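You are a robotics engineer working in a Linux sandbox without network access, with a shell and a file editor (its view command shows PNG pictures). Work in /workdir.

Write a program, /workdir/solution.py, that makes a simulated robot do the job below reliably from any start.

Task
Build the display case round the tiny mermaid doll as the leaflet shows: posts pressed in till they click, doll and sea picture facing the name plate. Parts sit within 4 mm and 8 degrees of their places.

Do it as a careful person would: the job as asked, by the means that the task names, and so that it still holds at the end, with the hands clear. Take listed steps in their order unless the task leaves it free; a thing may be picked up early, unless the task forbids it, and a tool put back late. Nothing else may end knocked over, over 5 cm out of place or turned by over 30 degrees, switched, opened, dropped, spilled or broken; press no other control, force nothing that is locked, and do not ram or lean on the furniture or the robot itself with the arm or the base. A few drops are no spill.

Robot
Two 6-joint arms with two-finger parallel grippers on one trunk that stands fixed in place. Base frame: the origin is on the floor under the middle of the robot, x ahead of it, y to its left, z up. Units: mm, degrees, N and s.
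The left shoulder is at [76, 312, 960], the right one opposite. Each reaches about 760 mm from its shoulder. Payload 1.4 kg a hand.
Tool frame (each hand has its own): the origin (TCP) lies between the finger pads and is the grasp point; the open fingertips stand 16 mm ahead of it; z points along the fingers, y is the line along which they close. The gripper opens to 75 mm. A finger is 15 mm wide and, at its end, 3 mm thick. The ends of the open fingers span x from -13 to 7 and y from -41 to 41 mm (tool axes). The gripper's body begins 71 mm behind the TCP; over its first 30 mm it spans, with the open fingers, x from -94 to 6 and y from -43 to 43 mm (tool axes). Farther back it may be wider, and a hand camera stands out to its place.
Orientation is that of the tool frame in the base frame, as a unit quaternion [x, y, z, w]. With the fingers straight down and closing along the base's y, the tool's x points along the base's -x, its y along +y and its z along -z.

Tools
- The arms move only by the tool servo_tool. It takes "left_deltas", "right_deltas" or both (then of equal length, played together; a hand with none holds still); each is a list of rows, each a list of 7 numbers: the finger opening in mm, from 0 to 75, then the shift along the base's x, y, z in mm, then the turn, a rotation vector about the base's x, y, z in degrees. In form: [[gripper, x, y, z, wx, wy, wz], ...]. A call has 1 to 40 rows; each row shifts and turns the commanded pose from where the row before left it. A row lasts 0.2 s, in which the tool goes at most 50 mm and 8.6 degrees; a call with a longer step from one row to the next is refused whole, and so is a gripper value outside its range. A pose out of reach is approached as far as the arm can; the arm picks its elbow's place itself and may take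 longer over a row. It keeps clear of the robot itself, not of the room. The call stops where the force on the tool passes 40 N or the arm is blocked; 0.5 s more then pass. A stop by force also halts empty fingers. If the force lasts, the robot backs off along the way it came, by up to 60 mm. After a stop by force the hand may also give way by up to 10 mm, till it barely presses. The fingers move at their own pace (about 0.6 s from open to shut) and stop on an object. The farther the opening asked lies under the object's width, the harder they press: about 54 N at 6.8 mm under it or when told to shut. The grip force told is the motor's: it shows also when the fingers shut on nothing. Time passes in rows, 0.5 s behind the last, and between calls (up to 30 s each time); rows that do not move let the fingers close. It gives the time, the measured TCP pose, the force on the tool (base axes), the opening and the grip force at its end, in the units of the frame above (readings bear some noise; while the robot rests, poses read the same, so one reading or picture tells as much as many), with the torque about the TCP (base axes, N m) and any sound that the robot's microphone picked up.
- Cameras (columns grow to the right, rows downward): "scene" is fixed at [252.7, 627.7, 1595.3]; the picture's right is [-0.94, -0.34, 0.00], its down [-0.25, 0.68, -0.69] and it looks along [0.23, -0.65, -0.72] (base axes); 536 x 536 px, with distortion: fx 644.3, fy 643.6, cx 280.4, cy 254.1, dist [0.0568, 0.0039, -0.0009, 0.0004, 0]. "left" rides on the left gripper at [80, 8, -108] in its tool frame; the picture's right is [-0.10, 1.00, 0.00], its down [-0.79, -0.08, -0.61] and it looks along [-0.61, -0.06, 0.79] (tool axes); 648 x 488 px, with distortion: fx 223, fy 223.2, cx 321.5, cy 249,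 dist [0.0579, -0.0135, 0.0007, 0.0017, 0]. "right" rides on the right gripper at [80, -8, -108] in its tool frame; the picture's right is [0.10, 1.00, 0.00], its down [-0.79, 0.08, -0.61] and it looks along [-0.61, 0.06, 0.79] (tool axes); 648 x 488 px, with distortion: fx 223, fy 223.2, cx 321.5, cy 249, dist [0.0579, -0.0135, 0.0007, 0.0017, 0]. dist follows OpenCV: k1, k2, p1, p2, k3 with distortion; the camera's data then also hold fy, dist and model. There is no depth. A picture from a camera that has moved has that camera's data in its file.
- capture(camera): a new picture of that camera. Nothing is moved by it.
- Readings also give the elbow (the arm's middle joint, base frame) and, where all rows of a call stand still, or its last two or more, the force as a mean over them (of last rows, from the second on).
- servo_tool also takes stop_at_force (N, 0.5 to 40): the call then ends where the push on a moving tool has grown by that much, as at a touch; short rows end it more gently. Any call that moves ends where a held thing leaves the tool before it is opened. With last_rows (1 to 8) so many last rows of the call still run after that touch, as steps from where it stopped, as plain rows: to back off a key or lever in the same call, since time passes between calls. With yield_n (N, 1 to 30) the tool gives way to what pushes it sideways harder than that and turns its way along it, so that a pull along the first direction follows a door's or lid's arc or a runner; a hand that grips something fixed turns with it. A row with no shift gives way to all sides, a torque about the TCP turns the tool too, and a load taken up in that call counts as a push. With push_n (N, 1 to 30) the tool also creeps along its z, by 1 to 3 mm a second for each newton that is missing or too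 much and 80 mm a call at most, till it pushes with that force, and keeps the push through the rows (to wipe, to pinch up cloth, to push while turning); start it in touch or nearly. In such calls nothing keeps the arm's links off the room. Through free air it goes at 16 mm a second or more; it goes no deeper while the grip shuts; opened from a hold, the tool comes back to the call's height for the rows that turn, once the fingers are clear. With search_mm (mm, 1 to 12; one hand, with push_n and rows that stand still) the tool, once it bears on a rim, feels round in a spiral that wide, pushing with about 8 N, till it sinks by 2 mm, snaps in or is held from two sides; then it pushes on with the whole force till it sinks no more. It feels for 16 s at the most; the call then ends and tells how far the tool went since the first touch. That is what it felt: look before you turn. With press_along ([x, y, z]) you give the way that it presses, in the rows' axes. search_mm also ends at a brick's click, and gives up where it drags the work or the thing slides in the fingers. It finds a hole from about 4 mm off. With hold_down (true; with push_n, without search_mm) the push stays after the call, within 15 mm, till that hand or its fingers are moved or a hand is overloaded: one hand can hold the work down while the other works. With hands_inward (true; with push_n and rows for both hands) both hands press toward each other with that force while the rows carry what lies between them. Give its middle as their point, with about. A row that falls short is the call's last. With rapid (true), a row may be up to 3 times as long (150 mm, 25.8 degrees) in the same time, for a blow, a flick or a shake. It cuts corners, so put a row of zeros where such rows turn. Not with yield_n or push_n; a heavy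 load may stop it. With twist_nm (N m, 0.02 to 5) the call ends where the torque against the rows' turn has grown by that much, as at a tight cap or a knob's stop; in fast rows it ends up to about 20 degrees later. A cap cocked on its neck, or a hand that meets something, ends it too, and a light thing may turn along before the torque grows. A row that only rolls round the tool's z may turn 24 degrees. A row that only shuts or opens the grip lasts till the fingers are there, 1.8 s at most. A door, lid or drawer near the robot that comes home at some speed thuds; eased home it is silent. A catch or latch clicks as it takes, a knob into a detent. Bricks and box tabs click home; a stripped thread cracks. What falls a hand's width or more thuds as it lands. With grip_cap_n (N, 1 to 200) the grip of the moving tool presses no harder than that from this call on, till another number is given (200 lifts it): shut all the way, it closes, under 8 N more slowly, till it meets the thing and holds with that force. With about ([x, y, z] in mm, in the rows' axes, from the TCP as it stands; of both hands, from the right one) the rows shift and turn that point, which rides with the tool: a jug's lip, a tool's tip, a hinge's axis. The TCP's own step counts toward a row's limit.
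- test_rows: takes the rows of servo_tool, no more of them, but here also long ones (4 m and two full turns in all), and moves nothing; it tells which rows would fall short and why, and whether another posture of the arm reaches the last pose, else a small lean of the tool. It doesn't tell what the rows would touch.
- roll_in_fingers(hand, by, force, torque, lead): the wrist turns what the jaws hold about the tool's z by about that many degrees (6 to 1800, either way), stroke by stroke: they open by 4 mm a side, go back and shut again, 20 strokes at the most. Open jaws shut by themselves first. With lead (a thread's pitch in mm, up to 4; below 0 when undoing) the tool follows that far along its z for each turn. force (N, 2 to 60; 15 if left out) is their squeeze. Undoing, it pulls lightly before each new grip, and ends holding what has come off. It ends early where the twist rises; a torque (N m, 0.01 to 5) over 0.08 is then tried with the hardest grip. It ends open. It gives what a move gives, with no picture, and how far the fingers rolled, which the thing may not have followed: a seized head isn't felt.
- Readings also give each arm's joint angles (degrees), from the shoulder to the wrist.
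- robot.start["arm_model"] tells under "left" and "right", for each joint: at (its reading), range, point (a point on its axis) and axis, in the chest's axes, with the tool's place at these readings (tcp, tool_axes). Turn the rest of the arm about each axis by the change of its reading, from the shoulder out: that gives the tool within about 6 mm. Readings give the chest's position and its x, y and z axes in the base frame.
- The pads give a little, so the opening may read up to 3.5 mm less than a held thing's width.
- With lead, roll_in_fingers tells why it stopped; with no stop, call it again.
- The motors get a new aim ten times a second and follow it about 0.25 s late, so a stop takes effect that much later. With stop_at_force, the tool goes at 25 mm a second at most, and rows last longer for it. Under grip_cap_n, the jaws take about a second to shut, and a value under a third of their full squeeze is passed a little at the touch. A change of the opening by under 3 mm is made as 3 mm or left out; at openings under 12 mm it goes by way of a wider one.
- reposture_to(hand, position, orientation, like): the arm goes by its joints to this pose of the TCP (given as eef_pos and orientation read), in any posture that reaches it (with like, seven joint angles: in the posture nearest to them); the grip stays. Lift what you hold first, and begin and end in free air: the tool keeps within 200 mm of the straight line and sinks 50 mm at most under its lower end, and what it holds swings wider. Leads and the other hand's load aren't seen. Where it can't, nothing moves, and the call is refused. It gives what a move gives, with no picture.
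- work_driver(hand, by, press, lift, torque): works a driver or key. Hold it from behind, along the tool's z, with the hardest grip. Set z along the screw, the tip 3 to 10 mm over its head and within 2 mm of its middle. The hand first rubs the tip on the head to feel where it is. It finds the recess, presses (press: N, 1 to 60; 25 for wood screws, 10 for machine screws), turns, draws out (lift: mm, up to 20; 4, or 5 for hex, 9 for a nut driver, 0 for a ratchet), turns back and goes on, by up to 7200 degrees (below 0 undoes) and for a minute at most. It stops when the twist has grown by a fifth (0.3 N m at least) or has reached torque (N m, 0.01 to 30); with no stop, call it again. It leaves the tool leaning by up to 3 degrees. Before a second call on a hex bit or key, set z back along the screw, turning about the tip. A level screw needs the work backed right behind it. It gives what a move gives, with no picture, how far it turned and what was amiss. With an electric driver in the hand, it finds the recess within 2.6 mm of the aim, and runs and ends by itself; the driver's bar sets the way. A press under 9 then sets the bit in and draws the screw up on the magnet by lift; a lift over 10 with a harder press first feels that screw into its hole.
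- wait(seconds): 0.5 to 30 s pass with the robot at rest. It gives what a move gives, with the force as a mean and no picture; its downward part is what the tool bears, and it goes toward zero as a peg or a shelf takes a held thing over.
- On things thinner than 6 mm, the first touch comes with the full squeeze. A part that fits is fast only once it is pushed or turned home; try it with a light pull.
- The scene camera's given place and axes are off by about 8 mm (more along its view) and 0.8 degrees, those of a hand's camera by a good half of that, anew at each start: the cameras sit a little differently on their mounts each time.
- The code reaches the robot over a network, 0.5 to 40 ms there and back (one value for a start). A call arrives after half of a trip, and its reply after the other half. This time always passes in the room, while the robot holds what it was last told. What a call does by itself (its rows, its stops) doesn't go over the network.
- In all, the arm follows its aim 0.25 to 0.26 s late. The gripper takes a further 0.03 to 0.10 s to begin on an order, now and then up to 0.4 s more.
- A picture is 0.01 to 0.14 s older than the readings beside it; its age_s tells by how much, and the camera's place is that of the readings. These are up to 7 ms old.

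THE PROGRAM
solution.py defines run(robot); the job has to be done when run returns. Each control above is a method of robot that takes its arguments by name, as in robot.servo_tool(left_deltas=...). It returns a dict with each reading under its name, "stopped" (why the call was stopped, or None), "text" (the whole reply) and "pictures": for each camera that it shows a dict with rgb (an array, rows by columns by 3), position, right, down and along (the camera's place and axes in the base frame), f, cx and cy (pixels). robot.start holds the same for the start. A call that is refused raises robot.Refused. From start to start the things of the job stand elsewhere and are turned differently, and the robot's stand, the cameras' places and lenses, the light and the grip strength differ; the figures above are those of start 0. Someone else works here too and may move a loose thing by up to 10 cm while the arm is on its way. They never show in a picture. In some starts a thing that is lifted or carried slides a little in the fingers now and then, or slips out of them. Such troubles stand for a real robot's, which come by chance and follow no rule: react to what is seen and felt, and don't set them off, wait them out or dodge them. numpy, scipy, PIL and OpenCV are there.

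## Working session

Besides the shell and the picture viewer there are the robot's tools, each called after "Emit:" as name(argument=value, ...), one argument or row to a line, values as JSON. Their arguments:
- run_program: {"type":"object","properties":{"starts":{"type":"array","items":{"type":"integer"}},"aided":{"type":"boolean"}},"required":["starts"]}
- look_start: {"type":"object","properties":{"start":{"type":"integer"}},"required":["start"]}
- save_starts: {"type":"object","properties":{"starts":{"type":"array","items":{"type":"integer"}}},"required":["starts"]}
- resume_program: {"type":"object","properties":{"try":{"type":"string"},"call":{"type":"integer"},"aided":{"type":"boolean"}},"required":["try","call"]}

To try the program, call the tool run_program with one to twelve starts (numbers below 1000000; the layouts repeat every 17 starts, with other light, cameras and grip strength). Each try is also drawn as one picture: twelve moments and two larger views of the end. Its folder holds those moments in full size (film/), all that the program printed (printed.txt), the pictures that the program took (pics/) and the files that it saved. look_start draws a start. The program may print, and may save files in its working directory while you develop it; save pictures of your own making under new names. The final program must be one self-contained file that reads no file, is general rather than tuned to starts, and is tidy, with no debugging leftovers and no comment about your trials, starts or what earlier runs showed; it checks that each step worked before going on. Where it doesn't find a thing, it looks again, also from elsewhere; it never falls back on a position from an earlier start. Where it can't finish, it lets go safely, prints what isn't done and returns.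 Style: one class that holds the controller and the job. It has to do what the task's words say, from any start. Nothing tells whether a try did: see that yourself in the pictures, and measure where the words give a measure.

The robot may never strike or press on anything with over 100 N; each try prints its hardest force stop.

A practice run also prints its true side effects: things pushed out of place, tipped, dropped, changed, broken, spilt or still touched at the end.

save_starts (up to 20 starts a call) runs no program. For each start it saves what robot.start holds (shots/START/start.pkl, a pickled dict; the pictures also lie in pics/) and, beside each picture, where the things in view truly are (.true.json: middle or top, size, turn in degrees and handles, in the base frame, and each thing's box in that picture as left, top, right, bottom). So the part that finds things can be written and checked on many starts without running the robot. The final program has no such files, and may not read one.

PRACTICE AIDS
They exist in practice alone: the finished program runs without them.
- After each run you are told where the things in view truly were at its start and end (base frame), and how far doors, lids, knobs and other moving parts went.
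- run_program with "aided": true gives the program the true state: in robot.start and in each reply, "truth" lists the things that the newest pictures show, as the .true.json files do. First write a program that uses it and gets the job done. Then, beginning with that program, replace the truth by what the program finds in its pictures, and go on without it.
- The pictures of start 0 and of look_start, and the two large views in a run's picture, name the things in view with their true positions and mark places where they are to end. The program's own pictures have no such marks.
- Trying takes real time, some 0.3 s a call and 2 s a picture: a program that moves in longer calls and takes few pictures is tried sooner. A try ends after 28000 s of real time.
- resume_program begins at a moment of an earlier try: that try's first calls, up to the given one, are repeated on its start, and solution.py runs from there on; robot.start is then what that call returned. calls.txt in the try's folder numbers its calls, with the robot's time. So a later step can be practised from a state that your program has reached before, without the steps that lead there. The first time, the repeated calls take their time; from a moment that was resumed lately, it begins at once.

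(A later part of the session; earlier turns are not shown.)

```bash
cd /workdir && sed -n '/===== sea/,/===== doll/p' runs/023_start30/log.txt | grep -v '^route\|^viewp\|^CHECK\|^   #' | cut -c1-200 | sed -n '28,100p'
```

```text
  track r53 plinth:93 doll:79 lid:100 rack:88 block:89 post0:74 post1:91 post2:76 post3:82 pane0:71 pane1:54 pane2:50 backdrop:88 
all_in_place(backdrop) -> True cpu0 
  track l54 plinth:84 doll:60 lid:96 rack:71 block:76 post2:97 post3:92 pane0:37 pane1:49 pane2:58 backdrop:92 
  track l55 plinth:83 doll:63 lid:97 rack:86 block:82 post3:93 pane0:38 pane1:48 pane2:62 backdrop:57 
  track r56 plinth:96 doll:69 lid:100 rack:88 block:85 post0:73 post1:95 post2:76 post3:80 pane0:79 pane1:60 pane2:55 backdrop:89 
pick() -> True cpu1 astray [-171.7    9.   -17.1    0.6    0.1    6. ]
  track l57 plinth:98 doll:71 lid:96 block:76 post2:68 post3:100 pane0:77 pane1:72 pane2:57 backdrop:99 
  track r58 plinth:94 doll:69 lid:100 rack:81 block:83 post0:75 post1:97 post2:79 post3:80 pane0:79 pane1:65 pane2:80 backdrop:91 
lift() -> True cpu0 astray [-171.5    8.6  142.5   -0.2    0.6    6.7]
  track l59 doll:77 lid:98 block:48 post0:76 post1:5 post2:64 backdrop:97 
  track r60 plinth:97 doll:75 lid:100 rack:90 block:78 post0:76 post1:92 post2:77 post3:84 pane0:85 pane1:79 pane2:85 backdrop:67 
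all_in_place(plinth) -> True cpu0 
  track l61 doll:83 lid:98 block:79 post0:78 post1:10 post2:61 backdrop:95 
  track r62 plinth:100 lid:100 rack:90 block:84 post0:73 post1:92 post2:77 post3:80 pane0:85 pane1:74 pane2:86 backdrop:86 LOOSE:backdrop[1 1 1 0 0 0] 
  track l63 doll:80 lid:97 block:71 post0:75 post1:15 post2:72 backdrop:96 
  track r64 plinth:99 lid:99 rack:89 block:73 post0:75 post1:89 post2:77 post3:81 pane0:78 pane1:66 pane2:83 backdrop:88 
  track l65 doll:80 lid:98 block:80 post0:77 post1:0 post2:63 backdrop:97 
  track r66 plinth:98 lid:100 rack:88 block:74 post0:76 post1:91 post2:78 post3:81 pane0:81 pane1:83 pane2:87 backdrop:75 
  track l67 doll:79 lid:97 block:76 post0:72 post1:5 post2:71 backdrop:99 
  track r68 plinth:100 lid:100 rack:87 block:83 post0:75 post1:92 post2:76 post3:79 pane0:81 pane1:80 pane2:83 backdrop:76 
align() -> None cpu1 astray [  1.2   0.9 115.1   0.5  -0.3  -0. ]
  track l69 doll:74 lid:98 block:77 post0:77 post1:82 post2:67 backdrop:96 
  track r70 plinth:100 lid:100 rack:88 block:77 post0:79 post1:96 post2:77 post3:83 pane0:84 pane1:83 pane2:83 backdrop:84 
lower(105.00,4) -> 115.60 cpu0 astray [ -0.9   3.5 115.6   0.6  -0.2   0.3]
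seat_pane() -> False cpu0 astray [ -0.9   3.5 115.6   0.6  -0.2   0.3]
  track l71 doll:78 lid:98 block:59 post0:77 post1:100 post2:65 backdrop:86 
  track r72 plinth:100 lid:99 rack:86 block:77 post0:78 post1:93 post2:79 post3:82 pane0:83 pane1:82 pane2:83 backdrop:72 
all_in_place(plinth) -> True cpu0 
  track l73 doll:75 lid:98 block:77 post0:77 post1:93 post2:72 backdrop:95 
  track r74 plinth:87 lid:100 rack:85 block:70 post0:76 post1:95 post2:80 post3:85 pane0:84 pane1:73 pane2:80 backdrop:86 LOOSE:lid[-2  0  0  0  0  0] 
  track l75 doll:76 lid:73 block:76 post0:77 post1:92 post2:61 backdrop:91 
  track r76 plinth:100 lid:100 rack:88 block:74 post0:73 post1:92 post2:79 post3:82 pane0:83 pane1:81 pane2:82 backdrop:78 
  track l77 doll:83 lid:98 block:81 post0:77 post1:87 post2:76 backdrop:96 LOOSE:all 
  track r78 plinth:100 lid:100 rack:84 block:76 post0:75 post1:92 post2:81 post3:82 pane0:84 pane1:81 pane2:85 backdrop:80 
align() -> None cpu1 astray [ -0.5   0.2 112.4  -0.1   0.1  -0.2]
  track l79 doll:80 lid:99 block:84 post0:76 post1:100 post2:73 backdrop:96 
  track r80 plinth:100 lid:95 rack:72 block:78 post0:72 post1:90 post2:83 post3:83 pane0:80 pane1:62 pane2:84 backdrop:89 LOOSE:pane 0[0 0 0 0 0 0] 
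lower(105.00,4) -> 107.23 cpu0 astray [ -0.1   0.9 107.2  -0.3   0.1  -0.4]
  track l81 plinth:90 doll:80 lid:97 block:89 post0:78 post1:95 post2:77 backdrop:100 
  track r82 plinth:100 lid:97 rack:73 block:76 post0:74 post1:92 post2:80 post3:77 pane0:71 pane1:65 pane2:81 backdrop:83 
lower(80,6) -> 75.77 cpu0 astray [-0.   0.6 75.8 -0.2  0.1 -0.3]
  track l83 plinth:92 doll:82 lid:94 block:90 post0:74 post1:100 post2:74 post3:100 backdrop:100 
  track r84 plinth:100 lid:100 rack:90 block:71 post0:76 post1:93 post2:80 post3:71 pane0:79 pane1:84 pane2:84 backdrop:88 LOOSE:all 
lower(50,6) -> 46.87 cpu0 astray [ 0.1  0.5 46.9  0.   0.3 -0.1]
  track l85 plinth:92 doll:76 lid:90 block:97 post0:71 post2:76 post3:91 
  track r86 plinth:98 lid:100 rack:89 block:77 post0:73 post1:94 post2:80 post3:73 pane0:79 pane1:81 pane2:81 backdrop:89 
lower(20,6) -> 23.47 cpu0 astray [ 0.7  0.7 23.5  0.3  0.  -0.2]
  track l87 plinth:97 doll:74 lid:92 block:97 post0:73 post2:71 post3:81 
  track r88 plinth:100 lid:100 rack:90 block:81 post0:74 post1:91 post2:79 post3:76 pane0:80 pane1:80 pane2:88 backdrop:85 LOOSE:backdrop[-1  0  2  0  0  0] 
lower(-2,6) -> 5.35 cpu0 astray [ 0.4  1.   5.3  0.6  0.2 -0.2]
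seat_pane() -> False cpu1 astray [ 0.4  1.   5.3  0.6  0.2 -0.2]
  track l89 doll:77 lid:98 block:74 post0:77 post1:92 post2:72 backdrop:92 
  track r90 plinth:100 doll:82 lid:100 rack:74 block:85 post0:81 post1:93 post2:71 post3:82 pane1:71 pane2:94 backdrop:91 
all_in_place(plinth) -> True cpu0 
  track l91 doll:83 lid:98 block:77 post0:76 post1:100 post2:76 backdrop:93 
  track r92 plinth:100 doll:79 lid:100 rack:84 block:88 post0:81 post1:94 post2:77 post3:81 pane1:67 pane2:94 backdrop:89 
  track l93 doll:80 lid:98 block:78 post0:75 post1:100 post2:74 backdrop:90 
  track r94 plinth:100 doll:82 lid:100 rack:82 block:86 post0:81 post1:92 post2:76 post3:84 pane1:66 pane2:92 backdrop:91 
  track l95 doll:76 lid:98 block:76 post0:75 post1:87 post2:78 backdrop:95 
  track r96 plinth:100 doll:76 lid:99 rack:78 block:92 post0:77 post1:94 post2:75 post3:84 pane1:57 pane2:84 backdrop:95 
align() -> None cpu1 astray [ -0.6   0.5 112.   -0.2   0.3  -0.4]
  track l97 plinth:100 doll:82 lid:99 block:82 post0:75 post1:100 post2:76 backdrop:96 
  track r98 plinth:100 doll:75 lid:100 rack:74 block:91 post0:81 post1:89 post2:77 post3:81 pane1:75 pane2:98 backdrop:96 
lower(105.00,4) -> 100.25 cpu0 astray [  0.4   1.2 100.3  -0.1   0.2  -0.2]
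  track l99 plinth:98 doll:81 lid:97 block:95 post0:72 post1:91 post2:77 backdrop:98 
  track r100 plinth:100 doll:78 lid:100 rack:77 block:92 post0:80 post1:94 post2:74 post3:80 pane1:71 pane2:94 backdrop:85 
lower(80,6) -> 76.27 cpu0 astray [ 0.4  0.9 76.3 -0.1  0.3 -0.3]
  track l101 plinth:94 doll:80 lid:95 block:90 post0:73 post1:100 post2:71 post3:85 backdrop:100 
  track r102 plinth:100 doll:84 lid:100 rack:76 block:94 post0:77 post1:90 post2:73 post3:79 pane1:60 pane2:90 backdrop:85 
lower(50,6) -> 48.67 cpu0 astray [ 0.2  0.2 48.7 -0.1  0.2 -0.2]
  track l103 plinth:91 doll:78 lid:92 block:90 post0:72 post2:75 post3:85 
  track r104 plinth:97 doll:80 lid:100 rack:76 block:93 post0:79 post1:93 post2:77 post3:76 pane1:49 pane2:85 backdrop:85 
lower(20,6) -> 25.88 cpu0 astray [ 0.7  0.5 25.9  0.5 -0.1 -0.2]
```

```bash
cd /workdir && for s in 30 36 37; do echo "#### $s"; grep "^=====\|^lower\|^align\|^choose.*-> \[\|^seat_post\|thud\|^place\|^seen_in" runs/023_start$s/log.txt | awk '/^=====/{print ""; printf "%s\n",$0; next} /^choose/{sub(/.*-> /,""); last=$0; next} /^align/{if(last)print "  " last; last=""; sub(/.*astray /,""); gsub(/  +/," "); printf "\n   A%s",$0; next} /^lower/{split($0,a,/[(,]/); sub(/.*-> /,""); printf " %d>%.0f",a[2],$1; next} /^seat_post/{printf " post:%s",$3; next} {printf " %s",substr($0,1,28)}' | grep -v "^$" | cut -c1-170 | head -75; done
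```

```text
#### 30
===== left back post 68.2
  [post 3 right az-0 ln25 x0 z108 rooms [40. 21.] clear 17 worth -3.8] cpu0 
   A[ 1. -0. 9.4 -0. -0. 0.2] post:True place(g,20) -> True cpu2 ast seen_in_place() -> True cpu1
===== right back post 149.5
  [post 1 right az-90 ln25 x0 z108 rooms [48. 36.] clear 24 worth -2.5] cpu0 
   A[-0.3 0.1 8.2 0.2 0.2 -0. ] post:True place(g,20) -> True cpu2 ast seen_in_place() -> True cpu0
===== sea backdrop 212.2
  [backdrop left az-0 ln55 x0 z105 rooms [29. 10.] clear 9 worth -13.9] cpu1 
   A[ 1.2 0.9 115.1 0.5 -0.3 -0. ] 105>116
   A[ -0.5 0.2 112.4 -0.1 0.1 -0.2] 105>107 80>76 50>47 20>23 -2>5
   A[ -0.6 0.5 112. -0.2 0.3 -0.4] 105>100 80>76 50>49 20>26
   A[ -0.4 0.2 113.4 -0.4 0.3 -0.1] 105>100 80>76 50>51 20>24 -2>4
   A[ 0.4 0.2 113.2 -0.4 0.2 -0.2] 105>101 80>74 50>48 20>25
   A[ 0.2 0.2 112.1 -0.6 0.3 -0.4] 105>102 80>78 50>52 20>25 -2>5
   A[ -0.5 0.1 113.6 -0.7 0.4 -0.3] 105>101 80>76 50>52 20>25 -2>4
   A[ 0.6 -0.7 116.8 -0.7 0.2 -0.2] 105>118
   A[ 1.8 -2.4 115.3 -1.1 -0. -0.5] 105>118
   A[ 0.2 -0.1 111.1 -0.8 0.4 -0.4] 105>100 80>74 50>52 20>23 -2>3 place(g,20) -> True cpu24 as seen_in_place() -> True cpu0
===== doll 762.6
  [doll right az90 ln25 x0 z85 rooms [42. 38.] clear 17 worth -3.1] cpu0 
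   A[-0.4 -0.1 4. -0.1 -0.1 0. ] -2>-0 place(g,20) -> True cpu3 ast seen_in_place() -> True cpu0
===== left front post 835.4
  [post 2 right az-0 ln25 x0 z108 rooms [31. 37.] clear 17 worth -2.9] cpu0 
   A[-0.2 -0.6 8.9 0.1 0.2 -0.1] post:True place(g,20) -> True cpu2 ast seen_in_place() -> True cpu0
===== right front post 907.1
  [post 0 right az-90 ln25 x0 z108 rooms [41. 47.] clear 29 worth -2.2] cpu0 
   A[ 0.1 -0.4 9.9 0.1 0.2 -0. ] post:True place(g,20) -> True cpu2 ast seen_in_place() -> True cpu0
===== left pane 967.3
  [pane 1 left az-0 ln30 x0 z98 rooms [40. 24.] clear 20 worth -3.5] cpu0 
   A[ -1.4 0.4 111.8 0.4 0.5 0. ] 105>112
   A[ -0.1 1.5 113.1 0.4 0.7 0.2] 105>103 80>78 50>52 20>21 -2>0 place(g,20) -> True cpu6 ast seen_in_place() -> True cpu0
===== right pane 1090.3
  [pane 2 left az-0 ln45 x0 z105 rooms [36. 21.] clear 15 worth -6.5] cpu0 
   A[ 1.2 -1. 113.9 -0.4 -0.4 -0.1] 105>105 80>80 50>60
   A[ 1.2 -0.6 114.2 -0.1 -0.2 -0.1] 105>103 80>82 50>57
   A[ -0.2 0.3 113.6 0.2 0.3 0.2] 105>104 80>80 50>55 20>25 -2>6
   A[ -0.3 0.4 112.3 0.3 0.3 0.1] 105>107 80>79 50>56
   A[ 0.6 1.2 113.5 0.1 0.1 0.2] 105>105 80>81 50>53 20>23 -2>2 place(g,20) -> True cpu18 as seen_in_place() -> True cpu0
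===== front pane 1375.7
  [pane 0 left az-0 ln30 x0 z98 rooms [46. 22.] clear 20 worth -3.6] cpu0 
   A[ 0.3 -0.5 108.5 -0.9 0.6 -0.3] 105>105 80>80 50>55
   A[ 0.8 -0.5 110.8 -0.8 0.4 -0.3] 105>104 80>84 50>55
   A[ 0.3 1. 112.8 -0.3 0.1 -0.1] 105>103 80>82 50>55
   A[ -0.3 -0.2 112.1 -0.8 0.6 -0.2] 105>104 80>81 50>54 20>26
   A[ -0.5 -0.8 113.2 -0.6 0.4 -0.2] 105>106 80>79 50>52 20>25 -2>4
   A[ 0.5 0.3 112.6 -0.4 0.2 0. ] 105>105 80>82 50>56
   A[ 0.4 -0. 111.9 -0.4 0.3 -0.4] 105>106 80>80 50>52 20>25 -2>3
   A[ -0.3 0.2 111.9 -0.5 0.2 -0.2] 105>106 80>83 50>52 20>24 -2>4
   A[ 0.5 -0.2 114.1 -0.9 0.7 -0.4] 105>111
   A[ 1.4 -0.5 110.4 -0.7 0.5 -0.2] 105>107 80>83 50>57
   A[ 0.4 -0.3 111.6 -0.9 0.4 -0.4] 105>110 80>82 50>57
   A[ 0.2 0.6 113.8 -0.5 0.3 -0.3] 105>104 80>83 50>55 20>26
   A[ -1. 0.4 113.7 -0.4 0.2 -0.2] 105>106 80>82 50>54 20>25 -2>4
   A[ -0.2 1.4 113.9 -0.1 0. -0.2] 105>107 80>83 50>55 20>25
   A[ -0. 0.5 112. -0.8 0.5 -0.3] 105>107 80>82 50>59
   A[ -1.6 2. 112.7 -0.5 0.3 0.1] 105>113
   A[ 2.3 0.1 114. -0.2 0.2 -0.3] 105>113
   A[ -0.1 2.8 115.1 -0.1 0. -0.1] 105>116
   A[ 0.3 -0.5 111.2 -0.6 0.2 -0.1] 105>107 80>82 50>58
   A[ 0.7 1. 113.6 -0.4 0.4 -0.3] 105>105 80>83 50>56 place(g,20) -> False cpu52 a
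   A[ 0.1 -0.5 11.9 -0.2 0. -0.1] -2>1 place(g,8) -> True cpu3 astr  [pane 0 left az-0 ln30 x0 z98 rooms [46. 22.] clear 20 worth -3.6] cpu0 
   A[ -0.1 -0.2 111. -0.7 0.3 -0.2] 105>107 80>84 50>55 20>27
   A[ -0.4 -0.7 112. -0.5 0.4 -0. ] 105>107 80>86
   A[ -0.1 -0.1 110.3 -0.5 0.4 -0.3] 105>106 80>84 50>58
   A[ -0.6 -0.3 110.3 -0.6 0.6 -0.3] 105>107 80>85 50>57
   A[ 0.2 0.3 112.7 -0.6 0.2 -0.1] 105>106 80>83 50>58
   A[ -0.8 -1.3 113. -0.5 0.6 -0.2] 105>112
   A[ -0.1 -0. 112.5 -0.4 0.4 -0.3] 105>107 80>82 50>53 20>26
   A[ -0.9 0.2 112.7 -0.5 0.3 -0.1] 105>108 80>82 50>55
   A[ 0.7 0.7 114.1 -0.4 0. -0.1] 105>111
   A[ 0.7 -0.2 113.1 -0.2 0.2 -0.2] 105>107 80>87
   A[ -0.7 -1.3 115. -0.3 0.1 -0. ] 105>108 80>83 50>57
   A[ -0.1 0.6 115. -0.3 0.2 -0.1] 105>111
   A[ -2.4 -1.9 114.1 -1.1 0.8 0.1] 105>115
   A[ 1. -0.5 112.9 -0.2 0.1 -0.1] 105>108 80>82 50>55 20>27
#### 36
===== left back post 46.3
  [post 2 left az-0 ln25 x0 z108 rooms [30. 51.] clear 17 worth -2.5] cpu0 
   A[ 0.5 -0.2 9.9 0. -0. 0. ] post:True place(g,20) -> True cpu2 ast seen_in_place() -> True cpu0
===== right back post 143.0
  [post 0 left az90 ln25 x0 z108 rooms [40. 42.] clear 24 worth -2.4] cpu0 
   A[ 1. -0.3 9.3 0. -0.1 -0.1] post:True place(g,20) -> True cpu2 ast seen_in_place() -> True cpu0
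===== sea backdrop 209.9
  [backdrop left az-0 ln30 x0 z98 rooms [28. 32.] clear 21 worth -3.3] cpu0 
   A[ 0.1 0.4 113.5 0.1 -0.1 0. ] 105>106 80>82 50>52 20>22 -2>0 place(g,20) -> True cpu3 ast seen_in_place() -> True cpu0
===== doll 289.8
  [doll left az90 ln20 x0 z85 rooms [46. 52.] clear 13 worth -2.6] cpu0 
   A[-1.6 2.6 5.7 0.1 0.1 -1.3] -2>5
   A[ 1.1 -0.2 4.7 -0.3 -0.2 -0.1] -2>2 place(g,20) -> True cpu3 ast seen_in_place() -> True cpu0
===== left front post 383.4
  [post 3 left az-0 ln25 x0 z108 rooms [18. 37.] clear 17 worth -3.9] cpu0 
   A[ 1.1 0.5 11.1 -0.3 -0.1 -0.1] post:False
   A[ 0.9 -0.9 10.8 -0.7 -0. -0.3] post:True place(g,20) -> True cpu3 ast seen_in_place() -> True cpu0
===== right front post 485.5
  [post 1 left az90 ln25 x0 z108 rooms [31. 51.] clear 33 worth -2.5] cpu0 
   A[-3.9 1.8 10.9 0.9 0. -0.1] post:False
   A[-3.7 2.6 11.1 0.2 0.3 -1.9] post:False
   A[-3.4 -0.5 10.8 0.1 -0.1 0.2] post:False
   A[ 0.3 2.1 11. 0.3 -0.4 -0.2] post:False
   A[-0.6 -2.2 10.7 -0.2 -0.4 -0.8] post:False
   A[ 0.2 -0.5 9.6 -0.3 -0.2 -0. ] post:True place(g,20) -> True cpu7 ast seen_in_place() -> True cpu0
===== left pane 731.6
  [pane 2 left az-0 ln30 x0 z98 rooms [28. 38.] clear 19 worth -3.0] cpu0 
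   A[ -0.6 1.9 114.9 0.3 0.4 -0.3] 105>104 80>84 50>54 20>24 -2>2 place(g,20) -> True cpu4 ast seen_in_place() -> True cpu1
===== right pane 809.6
  [pane 1 left az-0 ln30 x0 z98 rooms [27. 36.] clear 20 worth -3.2] cpu0 
   A[ 0.4 0.1 113.7 -0.1 0.2 -0.7] 105>108 80>85
   A[ 0.1 1.1 113.6 0.4 0.2 -1.5] 105>111
   A[ 0.5 0.2 112.1 0.1 0.2 0.2] 105>110
   A[ -0. 0.6 113.6 0.1 0.3 -1.1] 105>109 80>86
   A[ -0.4 -0.4 112.8 0.3 0.2 -0.1] 105>110 80>86
   A[ -1.4 -1.6 113.5 -0.1 0.4 -0.1] 105>112
   A[ 0. -0.9 113. -0.1 0.2 -0.4] 105>112
   A[ -0.3 0.6 113.7 0.1 0.1 -1.5] 105>112
   A[ -1.1 -0.1 113.5 -0.1 0.3 0.1] 105>108 80>85 50>57
   A[ 2. 0.7 112.8 -0.5 0.3 0.4] 105>111
   A[ 0.3 -1.2 113.6 0. 0. 0.1] 105>112
   A[ 0.8 1.7 113.9 0.1 -0.1 0. ] 105>112
   A[ 1.6 0.3 113.7 0.3 0.1 -1.8] 105>112
   A[ -0.9 -1.3 113.1 -0.3 0.1 0.1] 105>110
   A[ 1.1 0. 114.5 -0.3 0.1 -0. ] 105>108 80>86
   A[ 0.4 -0.5 114.7 -0.4 -0.1 -0. ] 105>108 80>85 50>53 20>23 -2>2 place(g,20) -> True cpu38 as seen_in_place() -> True cpu1
===== front pane 1339.9
  [pane 0 left az-0 ln30 x0 z98 rooms [27. 37.] clear 20 worth -3.1] cpu0 
   A[ -0.2 1.4 113.4 -0.3 -0.5 -0.5] 105>113
   A[ 0.4 1.5 113.7 -0. -0.7 -0.9] 105>112
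   A[ -0.2 0.3 113.8 -0.7 -0.4 0.1] 105>109 80>84 50>54 20>24 -2>2 place(g,20) -> True cpu8 ast seen_in_place() -> True cpu0
===== lid 1497.4
  [lid left az-45 ln25 x0 z31 rooms [25. 52.] clear 14 worth -3.1] cpu0 
   A[ 2.5 2.1 3.8 -0.3 0.1 -0.6] -2>3
   A[ 2.6 1.9 4.7 0. -0.1 -0.6] -2>2
   A[-0.2 -0.2 3.6 0.1 0.2 -0.2] -2>2
   A[-0.7 -0.2 3.7 -0.1 0.2 -0.2] -2>2
   A[-0. 0.1 5.3 0. 0.1 0.1] -2>1 place(g,20) -> True cpu7 ast seen_in_place() -> True cpu0
#### 37
===== left back post 72.8
  [post 3 right az-0 ln25 x0 z108 rooms [40. 22.] clear 17 worth -3.8] cpu0 
   A[ 2. 0.9 10.3 -0.1 -0.1 -0.2] post:False
   A[-1. 0.1 9.8 0. 0.1 0. ] post:True place(g,20) -> True cpu3 ast seen_in_place() -> True cpu0
===== right back post 185.2
  [post 1 right az-90 ln25 x0 z108 rooms [49. 36.] clear 24 worth -2.5] cpu0 
   A[0.5 0.4 8.5 0.2 0.2 0.1] post:True place(g,20) -> True cpu2 ast seen_in_place() -> True cpu0
===== sea backdrop 244.6
  [backdrop right az180 ln35 x8 z105 rooms [19. 24.] clear 13 worth -7.4] cpu0 
   A[ 0.5 -0.4 112.9 -0.6 -0.3 0.2] 105>104 80>79 50>53 20>23 -2>8
   A[ 0.3 0.5 113. -0.3 -0.3 0.1] 105>106 80>81 50>54 20>32
   A[ -0.2 0.6 112.9 -0.4 -0.3 0.1] 105>106 80>79 50>55
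   A[ -0.5 0.2 112.6 -0.4 -0.3 0.2] 105>104 80>80 50>56
   A[ 1. 0. 113.2 -0.4 -0.2 -0.1] 105>104 80>79 50>51 20>23 -2>2 place(g,20) -> True cpu13 as seen_in_place() -> True cpu0
===== doll 505.4
  [doll right az-135 ln10 x0 z85 rooms [48. 23.] clear 14 worth -4.9] cpu0 
   A[-0.2 0.2 4.2 -0.1 -0.1 0.2] -2>1 place(g,20) -> True cpu2 ast seen_in_place() -> True cpu0
===== left front post 566.5
  [post 2 right az-0 ln25 x0 z108 rooms [32. 37.] clear 17 worth -2.9] cpu0 
   A[ 0.7 -0.2 8.3 0.1 0.1 -0. ] post:True place(g,20) -> True cpu2 ast seen_in_place() -> True cpu0
===== right front post 624.1
  [post 0 right az-90 ln25 x0 z108 rooms [41. 47.] clear 29 worth -2.2] cpu0 
   A[-1. 0.5 6.3 0.4 0.4 -0.2] post:True place(g,20) -> True cpu2 ast seen_in_place() -> True cpu0
===== left pane 675.9
  [pane 1 left az-0 ln30 x0 z98 rooms [36. 25.] clear 13 worth -4.2] cpu0 
   A[ -0.3 -0.2 114.3 0.2 0.4 0.3] 105>102 80>76 50>52 20>21 -2>-0 place(g,20) -> True cpu3 ast seen_in_place() -> True cpu0
===== right pane 734.9
  [pane 2 right az180 ln30 x0 z105 rooms [20. 36.] clear 17 worth -4.3] cpu0 
   A[ 0.3 0.3 111.8 0.5 -0.4 -0.1] 105>106 80>85
   A[ 0.3 -0.1 112.6 0.2 -0.5 -0.2] 105>111
   A[ -1. -0.2 112.8 0.2 -0.2 -0. ] 105>107 80>83 50>50 20>21 -2>1 place(g,20) -> True cpu7 ast seen_in_place() -> True cpu0
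===== front pane 876.5
  [pane 0 left az-0 ln30 x0 z98 rooms [27. 21.] clear 20 worth -4.3] cpu0 
   A[ 0.3 -0.2 111.5 -0.5 0.3 -0.3] 105>103 80>79 50>56
   A[ -0.9 -0.3 112.5 -0.5 0.4 -0.1] 105>104 80>79 50>54 20>25
   A[ -1.2 -1.2 112.6 -0.7 0.6 -0.2] 105>102 80>81 50>55 20>24 -2>3
   A[ -0.5 0.3 111.8 -0.7 0.5 -0.5] 105>102 80>80 50>53 20>23 -2>2 place(g,20) -> True cpu12 as seen_in_place() -> True cpu0
===== lid 1098.5
  [lid right az30 ln30 x0 z31 rooms [25. 40.] clear 14 worth -3.9] cpu0 
   A[ 0.6 -0.6 3.6 -0.3 0.2 -0.1] -2>2
   A[ 1. 0.6 3.6 -0.1 0.1 -0.1] -2>2
   A[ 0.2 -0.3 2.4 -0.4 0.3 0.1] -2>1 place(g,20) -> True cpu5 ast seen_in_place() -> True cpu0
```

```bash
cd /workdir && ls && wc -l src/*.py
```

```text
__pycache__
ba.py
cal017.pkl
cams.pkl
clean.sh
dev.py
dfit.py
dl.py
ed.py
fing.py
geom.pkl
k0.py
kin.py
lg.sh
lib.py
mk.sh
mk2.sh
o1.txt
o2.txt
ov.py
p1.py
p2.py
p3.py
pics
rp.py
runs
shots
sm.py
solution.py
src
src_v1
src_v2
src_v3
start0
t1.py
t10.py
t11.py
t12.py
t13.py
t14.py
t15.py
t16.py
t17.py
t18.py
t19.py
t2.py
t20.py
t21.py
t22.py
t23.py
t3.py
t4.py
t5.py
t6.py
t7.py
t8.py
t9.py
v
vis.py
vw.py
   678 src/a_head.py
   278 src/b_track.py
   105 src/c_move.py
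   163 src/d_plan.py
   106 src/dev_base.py
    34 src/dev_e1.py
     6 src/dev_e2.py
    13 src/dev_e3.py
   176 src/e_find.py
   288 src/f_job.py
  1847 total
```

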